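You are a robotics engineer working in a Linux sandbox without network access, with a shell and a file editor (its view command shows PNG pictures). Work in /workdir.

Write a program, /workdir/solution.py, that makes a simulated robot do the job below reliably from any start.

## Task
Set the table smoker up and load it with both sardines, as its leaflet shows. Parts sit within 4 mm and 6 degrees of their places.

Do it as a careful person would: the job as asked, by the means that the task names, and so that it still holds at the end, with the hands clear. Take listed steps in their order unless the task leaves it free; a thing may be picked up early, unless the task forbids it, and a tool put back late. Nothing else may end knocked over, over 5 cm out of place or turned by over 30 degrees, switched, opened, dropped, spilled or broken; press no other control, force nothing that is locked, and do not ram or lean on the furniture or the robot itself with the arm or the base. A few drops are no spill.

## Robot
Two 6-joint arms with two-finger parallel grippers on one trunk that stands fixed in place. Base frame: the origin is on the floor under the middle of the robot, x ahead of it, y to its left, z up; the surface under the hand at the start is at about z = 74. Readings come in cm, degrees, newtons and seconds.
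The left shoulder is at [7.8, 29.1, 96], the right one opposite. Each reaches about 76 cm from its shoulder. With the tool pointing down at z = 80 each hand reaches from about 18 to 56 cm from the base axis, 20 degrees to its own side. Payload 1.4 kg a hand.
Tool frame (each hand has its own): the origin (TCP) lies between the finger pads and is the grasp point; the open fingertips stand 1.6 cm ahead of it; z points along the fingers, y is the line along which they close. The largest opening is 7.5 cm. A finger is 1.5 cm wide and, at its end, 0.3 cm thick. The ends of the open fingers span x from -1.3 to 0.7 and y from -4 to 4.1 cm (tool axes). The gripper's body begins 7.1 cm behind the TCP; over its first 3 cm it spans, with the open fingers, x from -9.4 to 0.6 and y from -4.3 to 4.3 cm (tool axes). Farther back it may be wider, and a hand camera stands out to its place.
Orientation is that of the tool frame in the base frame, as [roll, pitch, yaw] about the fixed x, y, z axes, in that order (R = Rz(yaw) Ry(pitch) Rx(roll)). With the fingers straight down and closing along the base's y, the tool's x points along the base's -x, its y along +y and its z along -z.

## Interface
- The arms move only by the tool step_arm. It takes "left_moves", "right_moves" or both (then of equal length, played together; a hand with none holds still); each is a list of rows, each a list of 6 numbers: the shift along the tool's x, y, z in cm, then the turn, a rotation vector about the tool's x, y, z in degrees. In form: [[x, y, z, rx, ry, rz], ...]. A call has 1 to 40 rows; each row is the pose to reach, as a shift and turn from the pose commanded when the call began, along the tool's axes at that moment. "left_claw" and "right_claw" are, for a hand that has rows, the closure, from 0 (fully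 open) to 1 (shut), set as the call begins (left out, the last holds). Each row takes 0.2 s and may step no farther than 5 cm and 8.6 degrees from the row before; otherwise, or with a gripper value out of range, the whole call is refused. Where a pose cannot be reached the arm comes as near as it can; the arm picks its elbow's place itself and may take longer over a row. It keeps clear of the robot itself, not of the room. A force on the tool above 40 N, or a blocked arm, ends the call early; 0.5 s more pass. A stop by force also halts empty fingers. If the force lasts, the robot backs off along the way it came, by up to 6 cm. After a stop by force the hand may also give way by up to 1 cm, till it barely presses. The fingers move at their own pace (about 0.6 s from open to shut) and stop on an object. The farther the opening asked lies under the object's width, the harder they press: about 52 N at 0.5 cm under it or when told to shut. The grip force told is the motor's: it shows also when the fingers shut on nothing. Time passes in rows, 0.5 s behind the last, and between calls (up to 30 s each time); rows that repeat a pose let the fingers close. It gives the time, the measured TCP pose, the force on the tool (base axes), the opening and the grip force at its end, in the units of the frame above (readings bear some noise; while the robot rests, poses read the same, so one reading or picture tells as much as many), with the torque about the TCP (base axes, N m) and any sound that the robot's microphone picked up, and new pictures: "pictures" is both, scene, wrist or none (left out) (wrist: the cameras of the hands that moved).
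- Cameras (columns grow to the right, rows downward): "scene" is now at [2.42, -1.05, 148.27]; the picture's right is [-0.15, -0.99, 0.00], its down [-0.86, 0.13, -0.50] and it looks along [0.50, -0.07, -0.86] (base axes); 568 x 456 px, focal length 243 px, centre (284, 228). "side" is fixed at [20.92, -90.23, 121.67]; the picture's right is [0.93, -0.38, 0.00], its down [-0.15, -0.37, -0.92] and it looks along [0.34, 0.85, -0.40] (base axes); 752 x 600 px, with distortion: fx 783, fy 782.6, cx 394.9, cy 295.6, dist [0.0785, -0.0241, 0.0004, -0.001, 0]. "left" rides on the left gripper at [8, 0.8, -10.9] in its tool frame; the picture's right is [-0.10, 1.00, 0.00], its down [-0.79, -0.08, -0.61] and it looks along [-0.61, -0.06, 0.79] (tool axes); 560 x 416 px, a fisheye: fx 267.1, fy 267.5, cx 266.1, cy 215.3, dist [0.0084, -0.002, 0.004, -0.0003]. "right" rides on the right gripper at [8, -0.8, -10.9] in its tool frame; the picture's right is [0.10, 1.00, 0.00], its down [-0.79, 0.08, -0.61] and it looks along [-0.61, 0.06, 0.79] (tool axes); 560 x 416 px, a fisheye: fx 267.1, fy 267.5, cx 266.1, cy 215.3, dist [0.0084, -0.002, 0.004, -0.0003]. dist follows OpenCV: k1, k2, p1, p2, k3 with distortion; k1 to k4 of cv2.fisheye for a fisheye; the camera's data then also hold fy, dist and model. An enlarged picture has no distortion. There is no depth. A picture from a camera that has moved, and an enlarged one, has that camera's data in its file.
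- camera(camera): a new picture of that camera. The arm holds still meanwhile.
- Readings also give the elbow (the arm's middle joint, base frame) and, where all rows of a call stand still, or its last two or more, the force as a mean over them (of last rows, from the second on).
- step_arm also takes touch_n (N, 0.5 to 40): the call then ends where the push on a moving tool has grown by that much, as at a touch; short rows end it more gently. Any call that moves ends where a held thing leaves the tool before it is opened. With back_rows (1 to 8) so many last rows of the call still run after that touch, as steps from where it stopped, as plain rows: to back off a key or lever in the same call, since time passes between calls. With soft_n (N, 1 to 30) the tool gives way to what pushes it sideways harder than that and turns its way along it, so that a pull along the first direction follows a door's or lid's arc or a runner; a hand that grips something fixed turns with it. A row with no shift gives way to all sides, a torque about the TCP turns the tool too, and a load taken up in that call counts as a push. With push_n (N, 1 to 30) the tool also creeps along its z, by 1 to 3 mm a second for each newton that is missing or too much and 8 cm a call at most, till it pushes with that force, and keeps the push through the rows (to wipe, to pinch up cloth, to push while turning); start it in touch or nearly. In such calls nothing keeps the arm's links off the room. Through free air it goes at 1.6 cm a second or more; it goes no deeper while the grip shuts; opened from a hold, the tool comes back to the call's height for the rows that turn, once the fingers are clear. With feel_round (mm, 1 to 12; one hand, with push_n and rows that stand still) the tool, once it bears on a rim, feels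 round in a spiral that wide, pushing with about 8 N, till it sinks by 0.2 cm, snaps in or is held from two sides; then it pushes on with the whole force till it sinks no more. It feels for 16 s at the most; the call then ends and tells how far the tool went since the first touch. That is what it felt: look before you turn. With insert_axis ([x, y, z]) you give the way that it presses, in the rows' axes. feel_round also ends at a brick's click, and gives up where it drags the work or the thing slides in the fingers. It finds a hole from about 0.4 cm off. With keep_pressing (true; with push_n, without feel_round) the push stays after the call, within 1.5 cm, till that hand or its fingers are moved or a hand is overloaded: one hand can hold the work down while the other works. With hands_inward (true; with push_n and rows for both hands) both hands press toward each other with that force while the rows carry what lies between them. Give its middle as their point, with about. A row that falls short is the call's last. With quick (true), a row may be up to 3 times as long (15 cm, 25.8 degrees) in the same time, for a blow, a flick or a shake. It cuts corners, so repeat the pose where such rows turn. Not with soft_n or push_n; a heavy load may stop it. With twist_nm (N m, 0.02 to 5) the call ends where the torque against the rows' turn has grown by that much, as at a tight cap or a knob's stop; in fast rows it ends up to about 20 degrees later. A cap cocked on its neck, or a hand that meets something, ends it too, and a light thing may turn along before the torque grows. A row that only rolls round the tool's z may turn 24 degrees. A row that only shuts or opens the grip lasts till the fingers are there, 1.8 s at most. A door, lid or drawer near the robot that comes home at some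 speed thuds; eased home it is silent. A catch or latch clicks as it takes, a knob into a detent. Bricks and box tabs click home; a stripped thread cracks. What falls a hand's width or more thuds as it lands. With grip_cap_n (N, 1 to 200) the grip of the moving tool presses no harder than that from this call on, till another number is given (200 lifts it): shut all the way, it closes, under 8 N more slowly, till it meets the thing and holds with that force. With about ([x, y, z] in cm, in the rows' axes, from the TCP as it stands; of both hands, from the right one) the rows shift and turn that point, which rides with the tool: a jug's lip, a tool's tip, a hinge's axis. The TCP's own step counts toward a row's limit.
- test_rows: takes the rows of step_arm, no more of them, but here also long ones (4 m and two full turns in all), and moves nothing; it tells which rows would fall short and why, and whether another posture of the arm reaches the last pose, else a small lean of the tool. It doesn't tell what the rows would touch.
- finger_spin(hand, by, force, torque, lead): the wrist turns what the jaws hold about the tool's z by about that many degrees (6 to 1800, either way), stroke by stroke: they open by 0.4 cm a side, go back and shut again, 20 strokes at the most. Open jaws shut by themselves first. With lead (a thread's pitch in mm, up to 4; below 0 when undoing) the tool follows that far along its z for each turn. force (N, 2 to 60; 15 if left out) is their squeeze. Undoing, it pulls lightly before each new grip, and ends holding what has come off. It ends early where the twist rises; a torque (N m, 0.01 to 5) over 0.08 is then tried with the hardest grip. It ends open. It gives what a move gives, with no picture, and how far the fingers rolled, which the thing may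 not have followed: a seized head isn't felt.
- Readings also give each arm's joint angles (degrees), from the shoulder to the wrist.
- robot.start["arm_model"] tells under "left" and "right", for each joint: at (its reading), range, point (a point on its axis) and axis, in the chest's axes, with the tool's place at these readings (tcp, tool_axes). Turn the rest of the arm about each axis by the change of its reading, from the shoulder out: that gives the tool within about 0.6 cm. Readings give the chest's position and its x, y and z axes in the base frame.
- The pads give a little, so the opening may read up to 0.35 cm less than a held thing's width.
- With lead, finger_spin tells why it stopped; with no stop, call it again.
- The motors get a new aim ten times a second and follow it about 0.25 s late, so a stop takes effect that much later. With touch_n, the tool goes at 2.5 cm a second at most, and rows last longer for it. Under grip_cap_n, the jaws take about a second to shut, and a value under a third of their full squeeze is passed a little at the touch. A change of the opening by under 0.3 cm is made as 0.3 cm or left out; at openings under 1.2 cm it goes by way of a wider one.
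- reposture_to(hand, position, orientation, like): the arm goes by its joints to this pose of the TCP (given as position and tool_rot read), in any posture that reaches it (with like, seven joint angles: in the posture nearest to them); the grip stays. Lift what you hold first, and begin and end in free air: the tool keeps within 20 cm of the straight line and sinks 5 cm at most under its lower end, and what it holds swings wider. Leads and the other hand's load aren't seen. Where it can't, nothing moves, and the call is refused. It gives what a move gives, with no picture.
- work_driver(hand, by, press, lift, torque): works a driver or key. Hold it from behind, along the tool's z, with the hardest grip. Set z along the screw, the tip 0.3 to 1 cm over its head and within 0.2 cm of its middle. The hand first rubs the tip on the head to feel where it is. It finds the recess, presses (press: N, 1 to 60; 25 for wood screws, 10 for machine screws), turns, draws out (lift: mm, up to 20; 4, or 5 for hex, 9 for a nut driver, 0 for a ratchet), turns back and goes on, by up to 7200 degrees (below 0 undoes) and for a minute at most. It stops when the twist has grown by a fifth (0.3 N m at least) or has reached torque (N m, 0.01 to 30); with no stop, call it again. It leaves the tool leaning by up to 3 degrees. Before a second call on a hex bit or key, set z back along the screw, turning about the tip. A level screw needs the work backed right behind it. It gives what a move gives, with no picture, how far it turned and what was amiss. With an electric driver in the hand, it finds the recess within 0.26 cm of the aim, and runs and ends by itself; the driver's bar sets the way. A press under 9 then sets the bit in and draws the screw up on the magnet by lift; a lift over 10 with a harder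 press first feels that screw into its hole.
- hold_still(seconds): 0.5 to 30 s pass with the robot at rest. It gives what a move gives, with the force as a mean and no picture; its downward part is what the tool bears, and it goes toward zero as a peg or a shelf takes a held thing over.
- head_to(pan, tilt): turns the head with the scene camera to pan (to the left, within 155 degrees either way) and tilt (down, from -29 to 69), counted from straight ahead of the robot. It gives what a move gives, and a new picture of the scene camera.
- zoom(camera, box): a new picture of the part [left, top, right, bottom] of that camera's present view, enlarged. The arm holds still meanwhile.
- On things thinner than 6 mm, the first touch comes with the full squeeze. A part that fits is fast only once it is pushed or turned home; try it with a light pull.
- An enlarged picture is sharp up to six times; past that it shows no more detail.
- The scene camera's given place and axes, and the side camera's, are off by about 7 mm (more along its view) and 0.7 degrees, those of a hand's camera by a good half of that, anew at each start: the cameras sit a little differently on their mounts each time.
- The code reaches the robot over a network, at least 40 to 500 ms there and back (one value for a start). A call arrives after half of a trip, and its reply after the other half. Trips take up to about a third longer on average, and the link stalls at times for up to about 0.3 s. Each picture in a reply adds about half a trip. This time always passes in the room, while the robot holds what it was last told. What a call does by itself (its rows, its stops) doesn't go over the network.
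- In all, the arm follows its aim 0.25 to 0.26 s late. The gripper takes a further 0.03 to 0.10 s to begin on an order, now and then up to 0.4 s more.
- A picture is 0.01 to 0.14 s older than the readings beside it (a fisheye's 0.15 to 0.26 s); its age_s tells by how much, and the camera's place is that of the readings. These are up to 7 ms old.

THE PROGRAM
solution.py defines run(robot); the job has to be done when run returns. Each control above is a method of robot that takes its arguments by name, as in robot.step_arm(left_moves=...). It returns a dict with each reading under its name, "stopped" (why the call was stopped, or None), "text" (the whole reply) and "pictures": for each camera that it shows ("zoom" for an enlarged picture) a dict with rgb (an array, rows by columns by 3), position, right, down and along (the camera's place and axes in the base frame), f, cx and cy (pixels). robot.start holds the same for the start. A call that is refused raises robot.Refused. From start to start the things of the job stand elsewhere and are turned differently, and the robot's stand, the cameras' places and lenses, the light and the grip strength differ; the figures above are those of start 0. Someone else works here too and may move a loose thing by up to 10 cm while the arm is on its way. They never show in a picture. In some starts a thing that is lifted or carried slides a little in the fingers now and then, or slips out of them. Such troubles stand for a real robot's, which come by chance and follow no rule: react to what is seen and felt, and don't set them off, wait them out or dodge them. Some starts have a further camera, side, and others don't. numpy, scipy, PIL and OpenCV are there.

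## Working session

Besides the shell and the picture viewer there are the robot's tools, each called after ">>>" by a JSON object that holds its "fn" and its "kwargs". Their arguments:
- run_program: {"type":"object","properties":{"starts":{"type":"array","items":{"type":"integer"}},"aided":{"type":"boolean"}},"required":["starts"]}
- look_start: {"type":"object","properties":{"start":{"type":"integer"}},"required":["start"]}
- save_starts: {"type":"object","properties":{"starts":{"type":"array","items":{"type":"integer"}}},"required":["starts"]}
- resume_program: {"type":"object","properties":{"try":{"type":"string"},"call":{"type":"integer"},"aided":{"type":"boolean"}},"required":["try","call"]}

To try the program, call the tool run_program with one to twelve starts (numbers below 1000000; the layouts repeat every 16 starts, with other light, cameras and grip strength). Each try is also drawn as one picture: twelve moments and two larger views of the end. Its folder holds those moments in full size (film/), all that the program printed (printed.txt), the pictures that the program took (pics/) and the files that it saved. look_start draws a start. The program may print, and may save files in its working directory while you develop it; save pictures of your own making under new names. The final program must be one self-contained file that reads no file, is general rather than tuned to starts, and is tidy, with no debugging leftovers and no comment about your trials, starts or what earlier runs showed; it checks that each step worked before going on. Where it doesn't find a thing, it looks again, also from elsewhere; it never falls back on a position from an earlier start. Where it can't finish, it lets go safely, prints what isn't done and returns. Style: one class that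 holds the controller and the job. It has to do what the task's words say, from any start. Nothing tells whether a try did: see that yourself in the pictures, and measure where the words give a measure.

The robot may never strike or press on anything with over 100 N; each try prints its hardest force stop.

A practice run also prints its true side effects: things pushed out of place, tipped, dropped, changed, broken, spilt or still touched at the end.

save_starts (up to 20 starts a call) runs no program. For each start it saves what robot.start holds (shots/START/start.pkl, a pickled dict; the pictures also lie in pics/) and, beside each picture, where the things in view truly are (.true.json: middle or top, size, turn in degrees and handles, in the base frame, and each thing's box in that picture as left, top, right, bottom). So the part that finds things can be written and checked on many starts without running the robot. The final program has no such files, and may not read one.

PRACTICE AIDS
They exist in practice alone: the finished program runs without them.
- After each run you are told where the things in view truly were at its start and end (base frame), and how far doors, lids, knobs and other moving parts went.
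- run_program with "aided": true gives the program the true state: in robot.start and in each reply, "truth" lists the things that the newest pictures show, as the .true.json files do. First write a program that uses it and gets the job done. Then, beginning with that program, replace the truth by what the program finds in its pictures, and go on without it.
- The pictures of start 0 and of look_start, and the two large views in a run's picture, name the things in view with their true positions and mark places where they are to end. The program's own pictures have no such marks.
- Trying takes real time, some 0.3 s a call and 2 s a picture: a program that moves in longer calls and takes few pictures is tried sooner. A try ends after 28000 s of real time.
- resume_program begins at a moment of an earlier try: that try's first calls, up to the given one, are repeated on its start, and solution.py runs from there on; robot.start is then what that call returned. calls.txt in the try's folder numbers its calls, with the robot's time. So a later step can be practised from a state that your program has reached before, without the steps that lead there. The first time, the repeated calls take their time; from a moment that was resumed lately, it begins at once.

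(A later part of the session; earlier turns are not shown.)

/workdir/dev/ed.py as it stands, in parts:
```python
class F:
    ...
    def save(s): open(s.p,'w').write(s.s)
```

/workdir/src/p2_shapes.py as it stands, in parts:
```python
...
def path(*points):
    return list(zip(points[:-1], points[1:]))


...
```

>>> {"fn": "run_program", "kwargs": {"starts": [96,97,98,99,100,101,102,103,104,105,106,108], "aided": false}}

```text
start 96: the program ran to its end; ended at 1015 s after 616 calls; force stops 0; side effects: none; picture: runs/037_start96/film.png
truly, at the start (base frame, cm): smoker stand middle [54.5, -3.8, 77.7], turned 105.0 degrees; spirit burner middle [42.4, -20.0, 75.8], turned -109.0 degrees; smoke pan middle [58.3, 24.1, 77.9], turned -1.0 degrees; wood chip cup middle [30.6, -17.7, 75.0], turned -75.0 degrees; drip plate middle [55.8, -34.2, 75.7], turned -70.0 degrees; wire rack middle [38.6, -34.7, 75.5], turned 91.0 degrees; sardine middle [34.7, -3.1, 75.2], turned -87.0 degrees; sardine middle [40.3, -2.8, 75.2], turned -87.0 degrees; smoker lid middle [36.7, 19.3, 75.9], turned -96.0 degrees; sardine tray middle [37.5, -3.0, 74.4], turned -87.0 degrees; wall clamp middle [37.4, -53.3, 76.5], turned 0.0 degrees
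truly, at the end (base frame, cm): smoker stand middle [49.0, -15.4, 77.7], turned 45.0 degrees; spirit burner middle [49.0, -15.4, 76.4], turned -78.0 degrees; smoke pan middle [49.1, -15.4, 84.1], turned 45.0 degrees; wood chip cup middle [49.2, -15.4, 81.6], turned 133.0 degrees; drip plate middle [49.2, -15.5, 82.3], turned -135.0 degrees; wire rack middle [49.0, -15.4, 85.7], turned 45.0 degrees; sardine middle [51.0, -17.4, 85.4], turned -135.0 degrees; sardine middle [47.1, -13.4, 85.4], turned -135.0 degrees; smoker lid middle [49.2, -15.4, 89.2], turned -135.0 degrees; wall clamp middle [37.4, -53.3, 76.5], turned 0.0 degrees; end wall middle [42.2, -54.0, 78.5], turned -90.0 degrees; long wall middle [47.0, -58.5, 78.5], turned -90.0 degrees; wall clamp middle [37.4, -63.7, 76.5], turned 0.0 degrees; end wall middle [42.2, -63.0, 78.5], turned -90.0 degrees; draining rack middle [44.6, -58.5, 75.0], turned -90.0 degrees; long wall middle [51.8, -58.5, 78.5], turned -90.0 degrees
the cup is not where it was
The smoker is set up and loaded.

start 97: the program ran to its end; ended at 1030 s after 511 calls; force stops 0; side effects: none; picture: runs/037_start97/film.png
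truly, at the start (base frame, cm): smoker stand middle [51.6, 5.2, 77.7], turned -83.0 degrees; spirit burner middle [38.2, -6.0, 75.8], turned -178.0 degrees; smoke pan middle [47.6, 28.9, 77.9], turned -88.0 degrees; wood chip cup middle [30.9, -6.2, 75.0], turned -163.0 degrees; drip plate middle [57.3, -21.0, 75.7], turned 109.0 degrees; wire rack middle [39.1, -19.8, 75.5], turned -176.0 degrees; sardine middle [27.9, 9.9, 75.2], turned -86.0 degrees; sardine middle [33.5, 10.3, 75.2], turned -86.0 degrees; smoker lid middle [28.1, 34.5, 75.9], turned -85.0 degrees; sardine tray middle [30.7, 10.1, 74.4], turned -86.0 degrees; wall clamp middle [32.4, -38.3, 76.5], turned 0.0 degrees; end wall middle [37.2, -39.0, 78.5], turned -90.0 degrees; table smoker leaflet middle [76.3, 11.0, 87.3], turned -90.0 degrees; long wall middle [42.0, -43.5, 78.5], turned -90.0 degrees
truly, at the end (base frame, cm): smoker stand middle [45.9, 3.0, 77.7], turned -84.0 degrees; spirit burner middle [45.8, 3.0, 76.4], turned -96.0 degrees; smoke pan middle [46.0, 3.0, 84.1], turned -84.0 degrees; wood chip cup middle [45.9, 3.0, 81.6], turned -54.0 degrees; drip plate middle [46.1, 3.0, 82.3], turned 96.0 degrees; wire rack middle [45.8, 3.0, 85.7], turned -84.0 degrees; sardine middle [43.1, 2.7, 85.4], turned -84.0 degrees; sardine middle [48.6, 3.5, 85.4], turned -86.0 degrees; smoker lid middle [45.9, 2.8, 89.2], turned -84.0 degrees; wall clamp middle [32.4, -38.3, 76.5], turned 0.0 degrees; end wall middle [37.2, -39.0, 78.5], turned -90.0 degrees; wall clamp middle [32.4, -48.7, 76.5], turned 0.0 degrees; end wall middle [37.2, -48.0, 78.5], turned -90.0 degrees; long wall middle [42.0, -43.5, 78.5], turned -90.0 degrees; draining rack middle [39.6, -43.5, 75.0], turned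 -90.0 degrees; long wall middle [46.8, -43.5, 78.5], turned -90.0 degrees
The smoker is set up and loaded.

start 98: the program ran to its end; ended at 887 s after 555 calls; force stops 0; side effects: none; picture: runs/037_start98/film.png
truly, at the start (base frame, cm): smoker stand middle [50.1, -5.3, 77.7], turned 116.0 degrees; spirit burner middle [35.4, -12.3, 75.8], turned -86.0 degrees; smoke pan middle [45.0, 23.3, 77.9], turned -99.0 degrees; wood chip cup middle [27.3, -11.8, 75.0], turned -71.0 degrees; drip plate middle [52.0, -28.1, 75.7], turned -163.0 degrees; wire rack middle [31.6, -31.2, 75.5], turned -115.0 degrees; sardine middle [26.3, 1.8, 75.2], turned -90.0 degrees; sardine middle [31.9, 1.8, 75.2], turned -90.0 degrees; smoker lid middle [28.2, 21.9, 75.9], turned -84.0 degrees; sardine tray middle [29.1, 1.8, 74.4], turned -90.0 degrees; wall clamp middle [32.4, -48.3, 76.5], turned 0.0 degrees; end wall middle [37.2, -49.0, 78.5], turned -90.0 degrees
truly, at the end (base frame, cm): smoker stand middle [44.9, -5.5, 77.7], turned 72.0 degrees; spirit burner middle [44.9, -5.6, 76.4], turned -60.0 degrees; smoke pan middle [44.9, -5.5, 84.1], turned 72.0 degrees; wood chip cup middle [45.0, -5.5, 81.6], turned -164.0 degrees; drip plate middle [45.0, -5.5, 82.3], turned -108.0 degrees; wire rack middle [44.8, -5.6, 85.7], turned -108.0 degrees; sardine middle [47.5, -6.4, 85.4], turned -108.0 degrees; sardine middle [42.2, -4.6, 85.4], turned -109.0 degrees; smoker lid middle [45.0, -5.5, 89.2], turned -108.0 degrees; wall clamp middle [32.4, -48.3, 76.5], turned 0.0 degrees; end wall middle [37.2, -49.0, 78.5], turned -90.0 degrees; long wall middle [42.0, -53.5, 78.5], turned -90.0 degrees; end wall middle [37.2, -58.0, 78.5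], turned -90.0 degrees; wall clamp middle [32.4, -58.7, 76.5], turned 0.0 degrees; draining rack middle [39.6, -53.5, 75.0], turned -90.0 degrees; long wall middle [46.8, -53.5, 78.5], turned -90.0 degrees
The smoker is set up and loaded.

start 99: the program ran to its end; ended at 930 s after 533 calls; force stops 0; side effects: none; picture: runs/037_start99/film.png
truly, at the start (base frame, cm): smoker stand middle [47.2, 4.9, 77.7], turned -94.0 degrees; spirit burner middle [48.2, -11.0, 75.8], turned 172.0 degrees; smoke pan middle [52.1, 30.2, 77.9], turned 82.0 degrees; wood chip cup middle [57.3, -15.6, 75.0], turned 163.0 degrees; drip plate middle [40.2, -23.9, 75.7], turned 94.0 degrees; wire rack middle [26.2, -21.5, 75.5], turned -98.0 degrees; sardine middle [28.1, -1.2, 75.2], turned -100.0 degrees; sardine middle [33.6, -2.2, 75.2], turned -100.0 degrees; smoker lid middle [34.4, 29.5, 75.9], turned 73.0 degrees; sardine tray middle [30.9, -1.7, 74.4], turned -100.0 degrees; wall clamp middle [32.4, -43.3, 76.5], turned 0.0 degrees; end wall middle [37.2, -44.0, 78.5], turned -90.0 degrees
truly, at the end (base frame, cm): smoker stand middle [47.7, -4.0, 77.7], turned -110.0 degrees; spirit burner middle [47.6, -4.0, 76.4], turned -148.0 degrees; smoke pan middle [47.7, -4.0, 84.1], turned 70.0 degrees; wood chip cup middle [47.8, -4.0, 81.6], turned 114.0 degrees; drip plate middle [47.7, -4.0, 82.3], turned 70.0 degrees; wire rack middle [47.7, -4.0, 85.7], turned -110.0 degrees; sardine middle [50.5, -4.9, 85.4], turned -109.0 degrees; sardine middle [45.1, -3.1, 85.4], turned -111.0 degrees; smoker lid middle [47.8, -4.1, 89.2], turned 70.0 degrees; wall clamp middle [32.4, -43.3, 76.5], turned 0.0 degrees; end wall middle [37.2,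 -44.0, 78.5], turned -90.0 degrees; wall clamp middle [32.4, -53.7, 76.5], turned 0.0 degrees; long wall middle [42.0, -48.5, 78.5], turned -90.0 degrees; end wall middle [37.2, -53.0, 78.5], turned -90.0 degrees; draining rack middle [39.6, -48.5, 75.0], turned -90.0 degrees; long wall middle [46.8, -48.5, 78.5], turned -90.0 degrees
the right hand was stopped: stopped in row 8 (right hand): the held thing left the tool; the commanded pose is now the measured one
The smoker is set up and loaded.

start 100: the program ran to its end; ended at 828 s after 499 calls; force stops 0; side effects: none; picture: runs/037_start100/film.png
truly, at the start (base frame, cm): smoker stand middle [55.1, 2.7, 77.7], turned 179.0 degrees; spirit burner middle [46.9, -9.7, 75.8], turned -128.0 degrees; smoke pan middle [56.1, 24.6, 77.9], turned -89.0 degrees; wood chip cup middle [31.5, -12.7, 75.0], turned 39.0 degrees; drip plate middle [60.3, -26.1, 75.7], turned -94.0 degrees; wire rack middle [33.8, -30.1, 75.5], turned -100.0 degrees; sardine middle [30.8, 1.1, 75.2], turned -86.0 degrees; sardine middle [36.4, 1.5, 75.2], turned -86.0 degrees; smoker lid middle [40.0, 21.9, 75.9], turned -92.0 degrees; sardine tray middle [33.6, 1.3, 74.4], turned -86.0 degrees; wall clamp middle [37.4, -48.3, 76.5], turned 0.0 degrees; end wall middle [42.2, -49.0, 78.5], turned -90.0 degrees
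truly, at the end (base frame, cm): smoker stand middle [47.4, -10.2, 77.7], turned -107.0 degrees; spirit burner middle [47.4, -10.3, 76.4], turned -7.0 degrees; smoke pan middle [47.3, -10.3, 84.1], turned -107.0 degrees; wood chip cup middle [47.4, -10.3, 81.6], turned -38.0 degrees; drip plate middle [47.5, -10.4, 82.3], turned -107.0 degrees; wire rack middle [47.3, -10.3, 85.7], turned -107.0 degrees; sardine middle [50.2, -11.2, 85.4], turned -107.0 degrees; sardine middle [44.6, -9.6, 85.4], turned -107.0 degrees; smoker lid middle [47.3, -10.4, 89.2], turned -107.0 degrees; wall clamp middle [37.4, -48.3, 76.5], turned 0.0 degrees; end wall middle [42.2, -49.0, 78.5], turned -90.0 degrees; wall clamp middle [37.4, -58.7, 76.5], turned 0.0 degrees; long wall middle [47.0, -53.5, 78.5], turned -90.0 degrees; end wall middle [42.2, -58.0, 78.5], turned -90.0 degrees; draining rack middle [44.6, -53.5, 75.0], turned -90.0 degrees; long wall middle [51.8, -53.5, 78.5], turned -90.0 degrees
the left hand was stopped: stopped in row 1 (left hand): the held thing left the tool; the commanded pose is now the measured one
The smoker is set up and loaded.

start 101: the program ran to its end; ended at 1071 s after 587 calls; force stops 0; side effects: none; picture: runs/037_start101/film.png
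truly, at the start (base frame, cm): smoker stand middle [52.0, 5.3, 77.7], turned -82.0 degrees; spirit burner middle [37.8, -9.2, 75.8], turned 150.0 degrees; smoke pan middle [48.9, 29.2, 77.9], turned -88.0 degrees; wood chip cup middle [26.2, -4.3, 75.0], turned -155.0 degrees; drip plate middle [50.3, -24.8, 75.7], turned -22.0 degrees; wire rack middle [30.3, -25.1, 75.5], turned -5.0 degrees; sardine middle [30.1, 8.7, 75.2], turned -92.0 degrees; sardine middle [35.7, 8.6, 75.2], turned -92.0 degrees; smoker lid middle [29.2, 28.1, 75.9], turned -88.0 degrees; sardine tray middle [32.9, 8.7, 74.4], turned -92.0 degrees; wall clamp middle [32.4, -43.3, 76.5], turned 0.0 degrees; end wall middle [37.2, -44.0, 78.5], turned -90.0 degrees; long wall middle [42.0, -48.5, 78.5], turned -90.0 degrees
truly, at the end (base frame, cm): smoker stand middle [42.9, -6.4, 77.7], turned -157.0 degrees; smoke pan middle [42.9, -6.5, 84.1], turned -157.0 degrees; wood chip cup middle [42.9, -6.5, 81.6], turned -132.0 degrees; drip plate middle [42.8, -6.4, 82.3], turned 23.0 degrees; wire rack middle [42.9, -6.6, 85.7], turned 23.0 degrees; sardine middle [41.8, -3.8, 85.4], turned -158.0 degrees; sardine middle [44.1, -9.1, 85.4], turned -157.0 degrees; smoker lid middle [42.9, -6.6, 89.2], turned -157.0 degrees; wall clamp middle [32.4, -43.3, 76.5], turned 0.0 degrees; end wall middle [37.2, -44.0, 78.5], turned -90.0 degrees; long wall middle [42.0, -48.5, 78.5], turned -90.0 degrees; wall clamp middle [32.4, -53.7, 76.5], turned 0.0 degrees; end wall middle [37.2, -53.0, 78.5], turned -90.0 degrees; draining rack middle [39.6, -48.5, 75.0], turned -90.0 degrees; long wall middle [46.8, -48.5, 78.5], turned -90.0 degrees; sardine tray middle [32.9, 8.7, 74.4], turned -92.0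 degrees
the left hand was stopped: stopped in row 7 (left hand): the held thing left the tool; the commanded pose is now the measured one
the left hand was stopped: stopped in row 7 (left hand): the held thing left the tool; the commanded pose is now the measured one
The smoker is set up and loaded.

start 102: the program ran to its end; ended at 970 s after 567 calls; force stops 0; side effects: none; picture: runs/037_start102/film.png
truly, at the start (base frame, cm): smoker stand middle [53.9, 6.4, 77.7], turned -98.0 degrees; spirit burner middle [38.7, -7.0, 75.8], turned -95.0 degrees; smoke pan middle [56.7, 30.1, 77.9], turned -78.0 degrees; wood chip cup middle [29.2, -7.0, 75.0], turned -117.0 degrees; drip plate middle [54.6, -24.3, 75.7], turned 42.0 degrees; wire rack middle [35.5, -24.5, 75.5], turned -84.0 degrees; sardine middle [31.8, 8.2, 75.2], turned -85.0 degrees; sardine middle [37.4, 8.7, 75.2], turned -85.0 degrees; smoker lid middle [34.0, 30.2, 75.9], turned 90.0 degrees; sardine tray middle [34.6, 8.5, 74.4], turned -85.0 degrees; wall clamp middle [37.4, -43.3, 76.5], turned 0.0 degrees; end wall middle [42.2, -44.0, 78.5], turned -90.0 degrees
truly, at the end (base frame, cm): smoker stand middle [46.9, -6.6, 77.7], turned -113.0 degrees; spirit burner middle [46.8, -6.7, 76.4], turned -27.0 degrees; smoke pan middle [46.8, -6.6, 84.1], turned -113.0 degrees; wood chip cup middle [46.8, -6.5, 81.6], turned 145.0 degrees; drip plate middle [46.7, -6.6, 82.3], turned 67.0 degrees; wire rack middle [46.7, -6.6, 85.7], turned -113.0 degrees; sardine middle [49.3, -7.7, 85.4], turned -113.0 degrees; sardine middle [44.3, -5.6, 85.4], turned -114.0 degrees; smoker lid middle [46.8, -6.7, 89.2], turned 67.0 degrees; wall clamp middle [37.4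, -43.3, 76.5], turned 0.0 degrees; end wall middle [42.2, -44.0, 78.5], turned -90.0 degrees; wall clamp middle [37.4, -53.7, 76.5], turned 0.0 degrees; end wall middle [42.2, -53.0, 78.5], turned -90.0 degrees; long wall middle [47.0, -48.5, 78.5], turned -90.0 degrees; draining rack middle [44.6, -48.5, 75.0], turned -90.0 degrees; long wall middle [51.8, -48.5, 78.5], turned -90.0 degrees
the left hand was stopped: stopped in row 7 (left hand): the held thing left the tool; the commanded pose is now the measured one
the left hand was stopped: stopped in row 1 (left hand): the held thing left the tool; the commanded pose is now the measured one
the plate is not in the hand as it was
The smoker is set up and loaded.

start 103: the program ran to its end; ended at 1009 s after 649 calls; force stops 0; side effects: none; picture: runs/037_start103/film.png
truly, at the start (base frame, cm): smoker stand middle [58.2, -7.9, 77.7], turned -89.0 degrees; spirit burner middle [52.6, -24.5, 75.8], turned -10.0 degrees; smoke pan middle [54.3, 14.2, 77.9], turned 174.0 degrees; wood chip cup middle [42.0, -16.6, 75.0], turned -67.0 degrees; drip plate middle [55.5, -38.6, 75.7], turned -3.0 degrees; wire rack middle [34.9, -32.2, 75.5], turned -107.0 degrees; sardine middle [35.4, -3.7, 75.2], turned -85.0 degrees; sardine middle [40.9, -3.3, 75.2], turned -85.0 degrees; smoker lid middle [35.4, 17.7, 75.9], turned -91.0 degrees; sardine tray middle [38.2, -3.5, 74.4], turned -85.0 degrees; wall clamp middle [37.4, -53.3, 76.5], turned 0.0 degrees
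truly, at the end (base frame, cm): smoker stand middle [57.0, -21.2, 77.7], turned -159.0 degrees; spirit burner middle [57.0, -21.2, 76.4], turned 8.0 degrees; smoke pan middle [57.0, -21.2, 84.1], turned -159.0 degrees; wood chip cup middle [57.1, -21.2, 81.6], turned -16.0 degrees; drip plate middle [57.0, -21.2, 82.3], turned 21.0 degrees; wire rack middle [57.2, -21.3, 85.7], turned -159.0 degrees; sardine middle [58.2, -24.0, 85.4], turned -160.0 degrees; sardine middle [56.3, -18.7, 85.4], turned -159.0 degrees; smoker lid middle [57.2, -21.2, 89.2], turned -159.0 degrees; wall clamp middle [37.4, -53.3, 76.5], turned 0.0 degrees; end wall middle [42.2, -54.0, 78.5], turned -90.0 degrees; long wall middle [47.0, -58.5, 78.5], turned -90.0 degrees; wall clamp middle [37.4, -63.7, 76.5], turned 0.0 degrees; end wall middle [42.2, -63.0, 78.5], turned -90.0 degrees; draining rack middle [44.6, -58.5, 75.0], turned -90.0 degrees; long wall middle [51.8, -58.5, 78.5], turned -90.0 degrees
the right hand was stopped: stopped in row 10 (right hand): the held thing left the tool; the commanded pose is now the measured one
the right hand was stopped: stopped in row 13 (right hand): the held thing left the tool; the commanded pose is now the measured one
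The smoker is set up and loaded.

start 104: the program ran to its end; ended at 973 s after 528 calls; force stops 0; side effects: none; picture: runs/037_start104/film.png
truly, at the start (base frame, cm): smoker stand middle [50.9, 3.8, 77.7], turned -94.0 degrees; spirit burner middle [35.7, -9.0, 75.8], turned -126.0 degrees; smoke pan middle [53.0, 26.9, 77.9], turned -93.0 degrees; wood chip cup middle [51.7, -12.7, 75.0], turned -82.0 degrees; drip plate middle [52.2, -23.5, 75.7], turned 6.0 degrees; wire rack middle [31.2, -26.6, 75.5], turned -120.0 degrees; sardine middle [29.1, 6.3, 75.2], turned -91.0 degrees; sardine middle [34.7, 6.2, 75.2], turned -91.0 degrees; smoker lid middle [36.7, 27.3, 75.9], turned -90.0 degrees; sardine tray middle [31.9, 6.2, 74.4], turned -91.0 degrees; wall clamp middle [32.4, -43.3, 76.5], turned 0.0 degrees; end wall middle [37.2, -44.0, 78.5], turned -90.0 degrees
truly, at the end (base frame, cm): smoker stand middle [45.5, 2.2, 77.7], turned -94.0 degrees; spirit burner middle [45.5, 2.3, 76.4], turned -39.0 degrees; smoke pan middle [45.6, 2.2, 84.1], turned -94.0 degrees; wood chip cup middle [45.5, 2.2, 81.6], turned -101.0 degrees; drip plate middle [45.5, 2.2, 82.3], turned 87.0 degrees; wire rack middle [45.5, 2.2, 85.7], turned -94.0 degrees; sardine middle [48.4, 1.8, 85.4], turned -96.0 degrees; sardine middle [42.9, 2.4, 85.4], turned -94.0 degrees; smoker lid middle [45.7, 2.1, 89.2], turned -94.0 degrees; wall clamp middle [32.4, -43.3, 76.5], turned 0.0 degrees; end wall middle [37.2, -44.0, 78.5], turned -90.0 degrees; wall clamp middle [32.4, -53.7, 76.5], turned 0.0 degrees; long wall middle [42.0, -48.5, 78.5], turned -90.0 degrees; end wall middle [37.2, -53.0, 78.5], turned -90.0 degrees; draining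 rack middle [39.6, -48.5, 75.0], turned -90.0 degrees; long wall middle [46.8, -48.5, 78.5], turned -90.0 degrees
The smoker is set up and loaded.

start 105: the program ran to its end; ended at 1388 s after 888 calls; force stops 0; side effects: none; picture: runs/037_start105/film.png
truly, at the start (base frame, cm): smoker stand middle [58.1, 1.2, 77.7], turned 97.0 degrees; spirit burner middle [45.1, -7.8, 75.8], turned -102.0 degrees; smoke pan middle [58.0, 28.6, 77.9], turned -94.0 degrees; wood chip cup middle [36.2, -7.9, 75.0], turned 71.0 degrees; drip plate middle [59.9, -22.4, 75.7], turned -3.0 degrees; wire rack middle [42.8, -24.7, 75.5], turned -85.0 degrees; sardine middle [37.6, 5.9, 75.2], turned -84.0 degrees; sardine middle [43.2, 6.4, 75.2], turned -84.0 degrees; smoker lid middle [39.8, 29.5, 75.9], turned -173.0 degrees; wall clamp middle [42.4, -43.3, 76.5], turned 0.0 degrees; wall clamp middle [42.4, -53.7, 76.5], turned 0.0 degrees; end wall middle [47.2, -44.0, 78.5], turned -90.0 degrees; end wall middle [47.2, -53.0, 78.5], turned -90.0 degrees; long wall middle [52.0, -48.5, 78.5], turned -90.0 degrees; draining rack middle [49.6, -48.5, 75.0], turned -90.0 degrees; sardine tray middle [40.4, 6.2, 74.4], turned -84.0 degrees
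truly, at the end (base frame, cm): smoker stand middle [56.4, -7.1, 77.7], turned 24.0 degrees; spirit burner middle [56.4, -7.0, 76.4], turned -107.0 degrees; smoke pan middle [56.5, -7.1, 84.1], turned -156.0 degrees; wood chip cup middle [56.5, -7.2, 81.6], turned 139.0 degrees; drip plate middle [56.7, -7.1, 82.3], turned 23.0 degrees; wire rack middle [56.6, -7.1, 85.7], turned -156.0 degrees; sardine middle [55.4, -4.6, 85.4], turned -157.0 degrees; sardine middle [57.6, -9.5, 85.4], turned -159.0 degrees; smoker lid middle [56.5, -7.2, 89.2], turned -156.0 degrees; wall clamp middle [42.4, -43.3, 76.5], turned 0.0 degrees; end wall middle [47.2, -44.0, 78.5], turned -90.0 degrees; wall clamp middle [42.4, -53.7, 76.5], turned 0.0 degrees; end wall middle [47.2, -53.0, 78.5], turned -90.0 degrees; long wall middle [52.0, -48.5, 78.5], turned -90.0 degrees; draining rack middle [49.6, -48.5, 75.0], turned -90.0 degrees; long wall middle [56.8, -48.5, 78.5], turned -90.0 degrees
the stand is not in the hand as it was
the rack does not go into its seat
the rack does not go into its seat
The smoker is set up and loaded.

start 106: the program ran to its end; ended at 1210 s after 709 calls; force stops 0; side effects: none; picture: runs/037_start106/film.png
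truly, at the start (base frame, cm): smoker stand middle [59.7, -6.7, 77.7], turned -91.0 degrees; spirit burner middle [46.1, -17.8, 75.8], turned -91.0 degrees; smoke pan middle [59.8, 18.3, 77.9], turned -78.0 degrees; wood chip cup middle [37.5, -17.5, 75.0], turned -79.0 degrees; drip plate middle [57.5, -34.7, 75.7], turned -44.0 degrees; wire rack middle [38.7, -30.8, 75.5], turned -88.0 degrees; sardine middle [36.4, -2.8, 75.2], turned -95.0 degrees; sardine middle [42.0, -3.3, 75.2], turned -95.0 degrees; smoker lid middle [41.8, 17.8, 75.9], turned -104.0 degrees; sardine tray middle [39.2, -3.1, 74.4], turned -95.0 degrees
truly, at the end (base frame, cm): smoker stand middle [54.2, -18.0, 77.7], turned 162.0 degrees; spirit burner middle [54.2, -17.9, 76.4], turned -108.0 degrees; smoke pan middle [54.3, -18.0, 84.1], turned 163.0 degrees; wood chip cup middle [54.4, -18.0, 81.6], turned -112.0 degrees; drip plate middle [54.5, -17.9, 82.3], turned -17.0 degrees; wire rack middle [54.4, -18.0, 85.7], turned -17.0 degrees; sardine middle [55.0, -15.3, 85.4], turned 163.0 degrees; sardine middle [53.5, -20.7, 85.4], turned 163.0 degrees; smoker lid middle [54.3, -18.1, 89.2], turned 163.0 degrees; wall clamp middle [42.4, -53.3, 76.5], turned 0.0 degrees; end wall middle [47.2, -54.0, 78.5], turned -90.0 degrees; wall clamp middle [42.4, -63.7, 76.5], turned 0.0 degrees; end wall middle [47.2, -63.0, 78.5], turned -90.0 degrees; long wall middle [52.0, -58.5, 78.5], turned -90.0 degrees; draining rack middle [49.6, -58.5, 75.0], turned -90.0 degrees; long wall middle [56.8, -58.5, 78.5], turned -90.0 degrees
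The smoker is set up and loaded.

start 108: the program ran to its end; ended at 1123 s after 585 calls; force stops 0; side effects: none; picture: runs/037_start108/film.png
truly, at the start (base frame, cm): smoker stand middle [55.0, -5.6, 77.7], turned -99.0 degrees; spirit burner middle [41.8, -15.8, 75.8], turned -71.0 degrees; smoke pan middle [53.1, 23.1, 77.9], turned -73.0 degrees; wood chip cup middle [32.6, -17.0, 75.0], turned -137.0 degrees; drip plate middle [62.9, -29.6, 75.7], turned -110.0 degrees; wire rack middle [42.0, -32.1, 75.5], turned -93.0 degrees; sardine middle [34.2, 1.5, 75.2], turned -92.0 degrees; sardine middle [39.8, 1.3, 75.2], turned -92.0 degrees; smoker lid middle [33.6, 24.1, 75.9], turned -72.0 degrees; sardine tray middle [37.0, 1.4, 74.4], turned -92.0 degrees
truly, at the end (base frame, cm): smoker stand middle [49.4, -11.6, 77.7], turned -99.0 degrees; spirit burner middle [49.5, -11.7, 76.4], turned -114.0 degrees; smoke pan middle [49.3, -11.6, 84.1], turned -99.0 degrees; wood chip cup middle [49.2, -11.6, 81.6], turned 109.0 degrees; drip plate middle [49.4, -11.5, 82.3], turned -99.0 degrees; wire rack middle [49.4, -11.5, 85.7], turned -99.0 degrees; sardine middle [52.0, -12.2, 85.4], turned -99.0 degrees; sardine middle [46.7, -11.1, 85.4], turned -100.0 degrees; smoker lid middle [49.2, -11.7, 89.2], turned -99.0 degrees; wall clamp middle [37.4, -48.3, 76.5], turned 0.0 degrees; end wall middle [42.2, -49.0, 78.5], turned -90.0 degrees; wall clamp middle [37.4, -58.7, 76.5], turned 0.0 degrees; long wall middle [47.0, -53.5, 78.5], turned -90.0 degrees; end wall middle [42.2, -58.0, 78.5], turned -90.0 degrees; draining rack middle [44.6, -53.5, 75.0], turned -90.0 degrees; long wall middle [51.8, -53.5, 78.5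], turned -90.0 degrees
the right hand was stopped: stopped in row 8 (right hand): the held thing left the tool; the commanded pose is now the measured one
The smoker is set up and loaded.
```

```bash
cd /workdir; ls runs/037_start101 runs/037_start101/film; ls runs/037_start101/pics | wc -l; cat runs/037_start101/printed.txt; df -h /workdir | tail -1
```

```text
runs/037_start101:
calls.txt
film
film.png
pics
printed.txt
solution.py

runs/037_start101/film:
00_0s.png
01_41s.png
02_67s.png
03_114s.png
04_180s.png
05_259s.png
06_327s.png
07_460s.png
08_634s.png
09_834s.png
10_925s.png
11_1071s.png
540
the left hand was stopped: stopped in row 7 (left hand): the held thing left the tool; the commanded pose is now the measured one
the left hand was stopped: stopped in row 7 (left hand): the held thing left the tool; the commanded pose is now the measured one
The smoker is set up and loaded.
/dev/vda        252G   23G   59G  28% /
```

```bash
cd /workdir; cat > dev/endcheck.py <<'E'
import numpy as np,sys
# rows: start: stand burner pan cup plate rack s1 s2 lid  (x y z yaw)
Z=dict(burner=76.4,pan=84.1,cup=81.6,plate=82.3,rack=85.7,s1=85.4,s2=85.4,lid=89.2)
for line in sys.stdin:
    if not line.strip(): continue
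    st,rest=line.split(':'); P=dict(zip(['stand']+list(Z),[np.array(p.split(),float) if p.strip()!='-' else None for p in rest.split(';')]))
    out=[];worst=0;wa=0
    for n in Z:
        if P[n] is None: out.append(n+' unseen'); continue
        sup=P['stand' if n in('burner','pan') else 'pan']; a=np.radians(sup[3]); d=P[n][:2]-sup[:2]
        l=np.array([d@[np.cos(a),np.sin(a)],d@[-np.sin(a),np.cos(a)]])
        if n[0]=='s': l[1]-=np.sign(l[1])*2.8
        ang=0 if n in('burner','cup') else abs((P[n][3]-sup[3]+90)%180-90)
        worst=max(worst,np.hypot(*l)); wa=max(wa,ang)
        out.append('%s %.2f%s'%(n,np.hypot(*l),'' if abs(P[n][2]-Z[n])<.05 else ' Z!'))
    print(st,'worst %.2f cm %.0f deg |'%(worst,wa),' '.join(out))
E
python3 dev/endcheck.py <<'E'
96: 49.0 -15.4 77.7 45;49.0 -15.4 76.4 0;49.1 -15.4 84.1 45;49.2 -15.4 81.6 0;49.2 -15.5 82.3 -135;49.0 -15.4 85.7 45;51.0 -17.4 85.4 -135;47.1 -13.4 85.4 -135;49.2 -15.4 89.2 -135
97: 45.9 3.0 77.7 -84;45.8 3.0 76.4 0;46.0 3.0 84.1 -84;45.9 3.0 81.6 0;46.1 3.0 82.3 96;45.8 3.0 85.7 -84;43.1 2.7 85.4 -84;48.6 3.5 85.4 -86;45.9 2.8 89.2 -84
98: 44.9 -5.5 77.7 72;44.9 -5.6 76.4 0;44.9 -5.5 84.1 72;45.0 -5.5 81.6 0;45.0 -5.5 82.3 -108;44.8 -5.6 85.7 -108;47.5 -6.4 85.4 -108;42.2 -4.6 85.4 -109;45.0 -5.5 89.2 -108
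99: 47.7 -4.0 77.7 -110;47.6 -4.0 76.4 0;47.7 -4.0 84.1 70;47.8 -4.0 81.6 0;47.7 -4.0 82.3 70;47.7 -4.0 85.7 -110;50.5 -4.9 85.4 -109;45.1 -3.1 85.4 -111;47.8 -4.1 89.2 70
100: 47.4 -10.2 77.7 -107;47.4 -10.3 76.4 0;47.3 -10.3 84.1 -107;47.4 -10.3 81.6 0;47.5 -10.4 82.3 -107;47.3 -10.3 85.7 -107;50.2 -11.2 85.4 -107;44.6 -9.6 85.4 -107;47.3 -10.4 89.2 -107
101: 42.9 -6.4 77.7 -157;-;42.9 -6.5 84.1 -157;42.9 -6.5 81.6 0;42.8 -6.4 82.3 23;42.9 -6.6 85.7 23;41.8 -3.8 85.4 -158;44.1 -9.1 85.4 -157;42.9 -6.6 89.2 -157
102: 46.9 -6.6 77.7 -113;46.8 -6.7 76.4 0;46.8 -6.6 84.1 -113;46.8 -6.5 81.6 0;46.7 -6.6 82.3 67;46.7 -6.6 85.7 -113;49.3 -7.7 85.4 -113;44.3 -5.6 85.4 -114;46.8 -6.7 89.2 67
103: 57.0 -21.2 77.7 -159;57.0 -21.2 76.4 0;57.0 -21.2 84.1 -159;57.1 -21.2 81.6 0;57.0 -21.2 82.3 21;57.2 -21.3 85.7 -159;58.2 -24.0 85.4 -160;56.3 -18.7 85.4 -159;57.2 -21.2 89.2 -159
104: 45.5 2.2 77.7 -94;45.5 2.3 76.4 0;45.6 2.2 84.1 -94;45.5 2.2 81.6 0;45.5 2.2 82.3 87;45.5 2.2 85.7 -94;48.4 1.8 85.4 -96;42.9 2.4 85.4 -94;45.7 2.1 89.2 -94
105: 56.4 -7.1 77.7 24;56.4 -7.0 76.4 0;56.5 -7.1 84.1 -156;56.5 -7.2 81.6 0;56.7 -7.1 82.3 23;56.6 -7.1 85.7 -156;55.4 -4.6 85.4 -157;57.6 -9.5 85.4 -159;56.5 -7.2 89.2 -156
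106: 54.2 -18.0 77.7 162;54.2 -17.9 76.4 0;54.3 -18.0 84.1 163;54.4 -18.0 81.6 0;54.5 -17.9 82.3 -17;54.4 -18.0 85.7 -17;55.0 -15.3 85.4 163;53.5 -20.7 85.4 163;54.3 -18.1 89.2 163
108: 49.4 -11.6 77.7 -99;49.5 -11.7 76.4 0;49.3 -11.6 84.1 -99;49.2 -11.6 81.6 0;49.4 -11.5 82.3 -99;49.4 -11.5 85.7 -99;52.0 -12.2 85.4 -99;46.7 -11.1 85.4 -100;49.2 -11.7 89.2 -99
E
```

```text
96 worst 0.14 cm 0 deg | burner 0.00 pan 0.10 cup 0.10 plate 0.14 rack 0.10 s1 0.08 s2 0.03 lid 0.10
97 worst 0.28 cm 2 deg | burner 0.10 pan 0.10 cup 0.10 plate 0.10 rack 0.20 s1 0.12 s2 0.28 lid 0.22
98 worst 0.14 cm 1 deg | burner 0.10 pan 0.00 cup 0.10 plate 0.10 rack 0.14 s1 0.07 s2 0.05 lid 0.10
99 worst 0.18 cm 1 deg | burner 0.10 pan 0.00 cup 0.10 plate 0.00 rack 0.00 s1 0.18 s2 0.07 lid 0.14
100 worst 0.24 cm 0 deg | burner 0.10 pan 0.14 cup 0.10 plate 0.22 rack 0.00 s1 0.24 s2 0.12 lid 0.10
101 worst 0.14 cm 1 deg | burner unseen pan 0.10 cup 0.00 plate 0.14 rack 0.10 s1 0.12 s2 0.11 lid 0.10
102 worst 0.14 cm 1 deg | burner 0.14 pan 0.10 cup 0.10 plate 0.10 rack 0.10 s1 0.08 s2 0.12 lid 0.10
103 worst 0.32 cm 1 deg | burner 0.00 pan 0.00 cup 0.10 plate 0.00 rack 0.22 s1 0.27 s2 0.32 lid 0.20
104 worst 0.20 cm 2 deg | burner 0.10 pan 0.10 cup 0.10 plate 0.10 rack 0.10 s1 0.20 s2 0.09 lid 0.14
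105 worst 0.20 cm 3 deg | burner 0.10 pan 0.10 cup 0.10 plate 0.20 rack 0.10 s1 0.07 s2 0.16 lid 0.10
106 worst 0.22 cm 1 deg | burner 0.10 pan 0.10 cup 0.10 plate 0.22 rack 0.10 s1 0.12 s2 0.03 lid 0.10
108 worst 0.18 cm 1 deg | burner 0.14 pan 0.10 cup 0.10 plate 0.14 rack 0.14 s1 0.17 s2 0.18 lid 0.14
```

View /workdir/runs/037_start101/film.png

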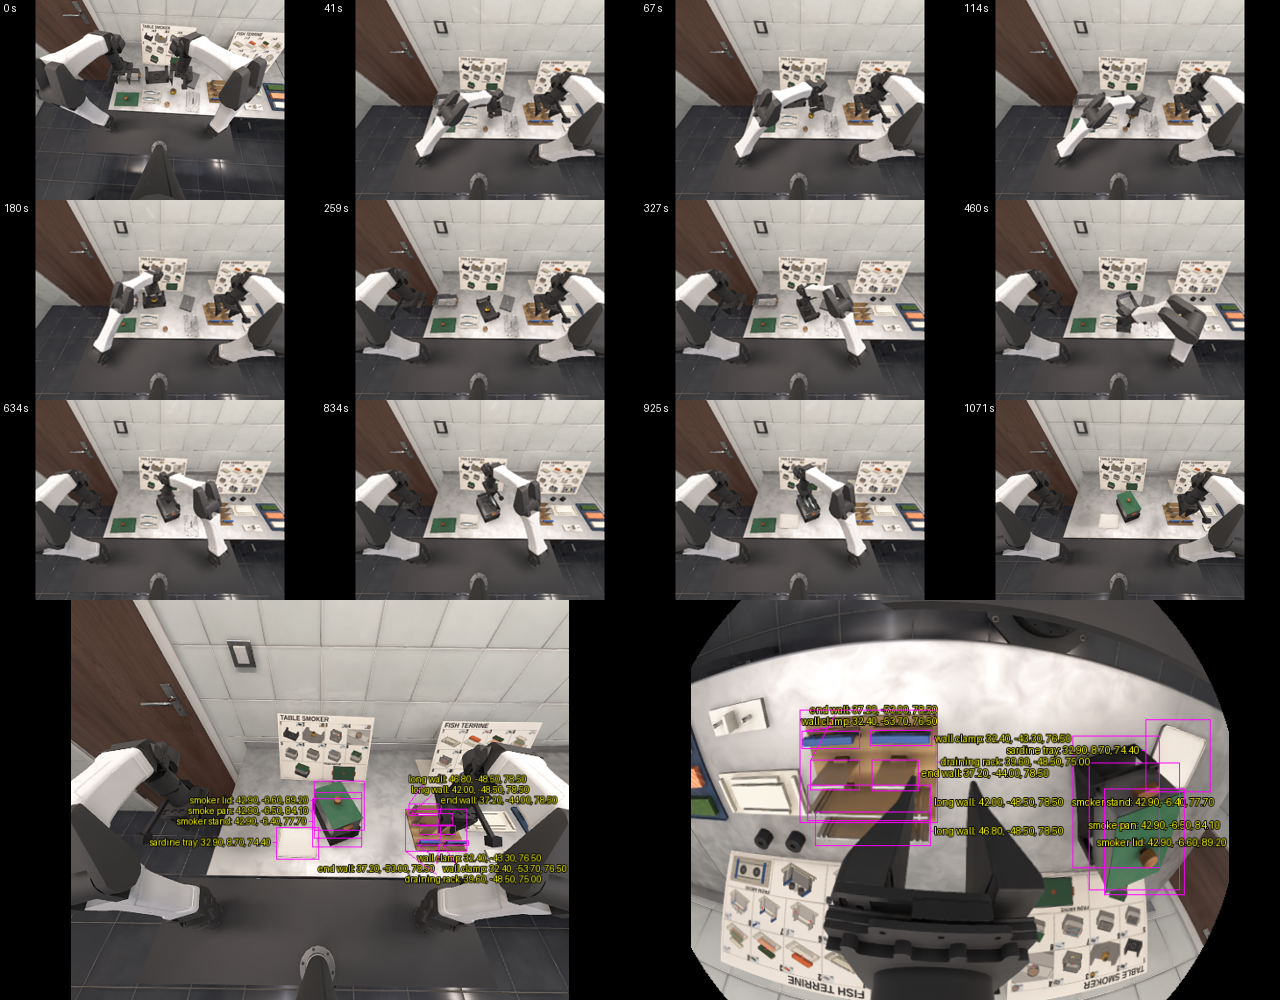

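```bash
cd /workdir/runs/037_start101; head -5 calls.txt | cut -c1-200; grep -n "reposture\|left the tool" calls.txt | cut -c1-150 | head -30; ls pics | head -5; ls pics | grep png | sed -n 60,135p | tr '\n' ' '
```

```text
1 1.2 s reposture_to
2 2.7 s reposture_to
3 4.1 s head_to
4 4.5 s zoom
5 4.8 s zoom
1:1 1.2 s reposture_to
2:2 2.7 s reposture_to
40:40 79.4 s reposture_to
84:84 159.9 s reposture_to
130:130 260.3 s reposture_to
178:178 344.9 s reposture_to
228:228 435.9 s reposture_to
295:295 556.2 s reposture_to
364:364 667.8 s reposture_to
424:424 773.4 s reposture_to
477:477 875.2 s reposture_to
529:529 973.9 s reposture_to
581:581 1065.8 s reposture_to
000_left.json
000_left.png
000_right.json
000_right.png
000_scene.json
141_left.png 142_zoom.png 144_left.png 145_zoom.png 148_left.png 149_zoom.png 154_left.png 158_zoom.png 159_zoom.png 160_zoom.png 161_zoom.png 162_zoom.png 163_zoom.png 164_zoom.png 165_zoom.png 169_right.png 171_right.png 174_right.png 179_right.png 182_right.png 183_right.png 184_zoom.png 189_right.png 190_zoom.png 193_right.png 194_zoom.png 202_right.png 203_zoom.png 207_right.png 211_zoom.png 212_zoom.png 213_zoom.png 214_zoom.png 215_zoom.png 218_left.png 221_left.png 223_left.png 230_left.png 233_left.png 236_left.png 237_zoom.png 239_left.png 240_zoom.png 243_left.png 244_zoom.png 249_left.png 250_zoom.png 261_left.png 265_zoom.png 266_zoom.png 267_zoom.png 268_zoom.png 269_zoom.png 270_zoom.png 271_zoom.png 274_right.png 276_right.png 279_right.png 281_right.png 285_right.png 288_right.png 290_right.png 291_zoom.png 294_right.png 295_zoom.png 297_right.png 298_zoom.png 304_right.png 305_zoom.png 320_right.png 321_zoom.png 327_right.png 328_zoom.png 333_right.png 336_zoom.png 337_zoom.png 
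```

```bash
cd /workdir/runs/037_start101; python3 - <<'E'
from PIL import Image,ImageDraw
ns=['207_right','213_zoom','214_zoom','215_zoom','268_zoom','269_zoom']
W=Image.new('RGB',(1500,800))
for i,n in enumerate(ns):
    im=Image.open('pics/%s.png'%n).convert('RGB'); im.thumbnail((500,400)); ImageDraw.Draw(im).text((4,4),n,fill='red'); W.paste(im,(i%3*500,i//3*400))
W.save('/workdir/v/b101.png')
E
```

```text
(no output)
```

View /workdir/v/b101.png

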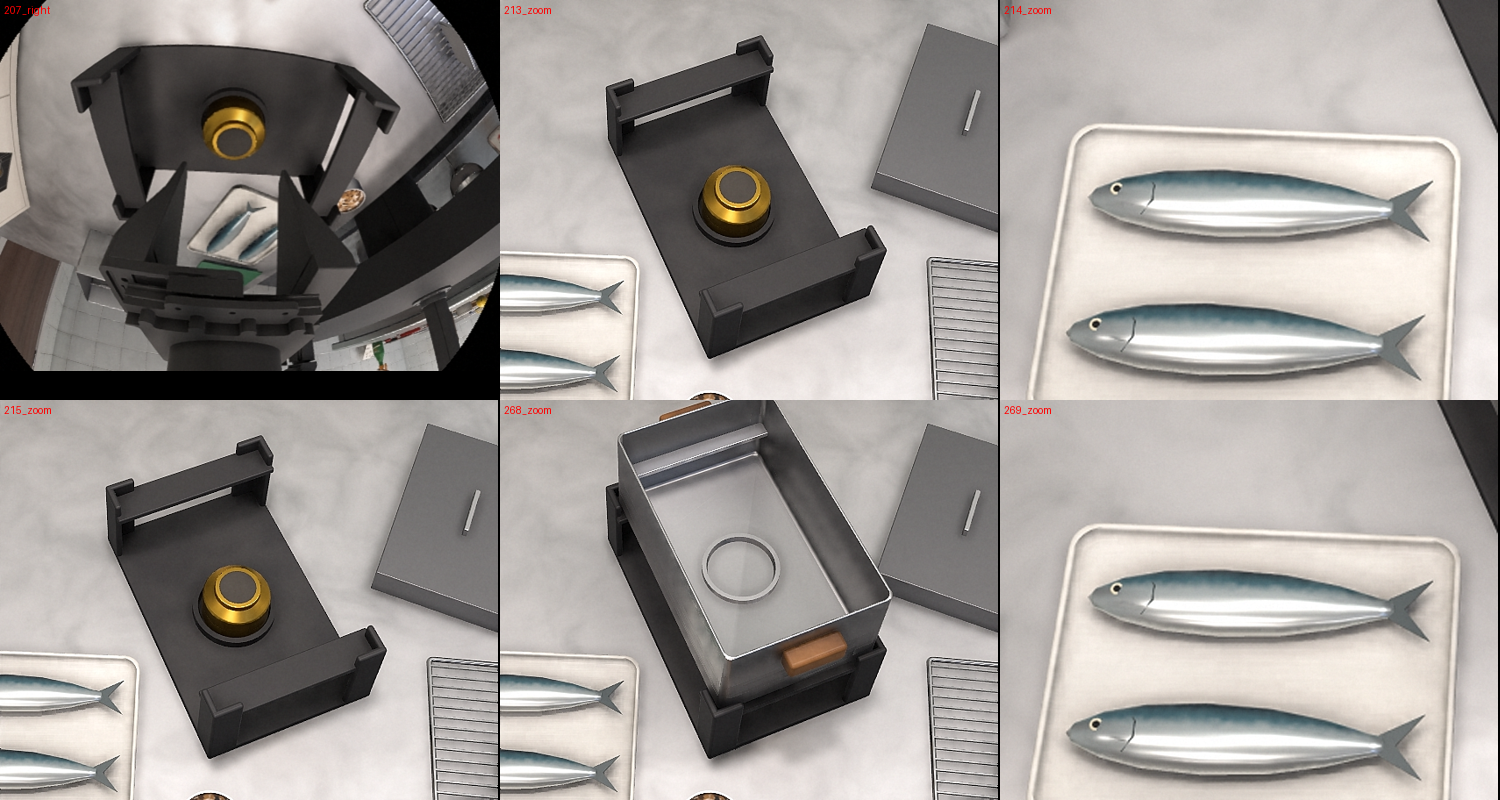

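```bash
cd /workdir; cat > dev/blocks.py <<'E'
import sys,glob,os
from PIL import Image,ImageDraw
def blocks(folder):
    L=sorted((int(os.path.basename(p).split('_')[0]),p) for p in glob.glob(folder+'/pics/*.png'))
    out=[];cur=[]
    for n,p in L+[(10**6,'x')]:
        if 'zoom' in p and (not cur or n==cur[-1][0]+1): cur.append((n,p))
        else:
            if len(cur)>=3: out.append(cur)
            cur=[(n,p)] if 'zoom' in p else []
    return out
if __name__=='__main__':
    run,out=sys.argv[1:3]; offs=dict(a.split('=') for a in sys.argv[4:])
    F=sorted(glob.glob('/workdir/runs/%s_start*'%run),key=lambda s:int(s.split('start')[1]))
    W=Image.new('RGB',(4*380,(len(F)+3)//4*330))
    for i,f in enumerate(F):
        s=f.split('start')[1]; b=blocks(f); k=int(offs.get(s,sys.argv[3]))
        im=Image.open(b[k][-1][1]).convert('RGB'); im.thumbnail((380,330)); ImageDraw.Draw(im).text((4,4),'%s #%d'%(s,b[k][-1][0]),fill='red'); W.paste(im,(i%4*380,i//4*330))
    W.save('/workdir/v/'+out)
E
python3 dev/blocks.py 037 fish037.png -2; python3 dev/blocks.py 037 cup037.png -6 105=-8 102=-7
```

```text
(no output)
```

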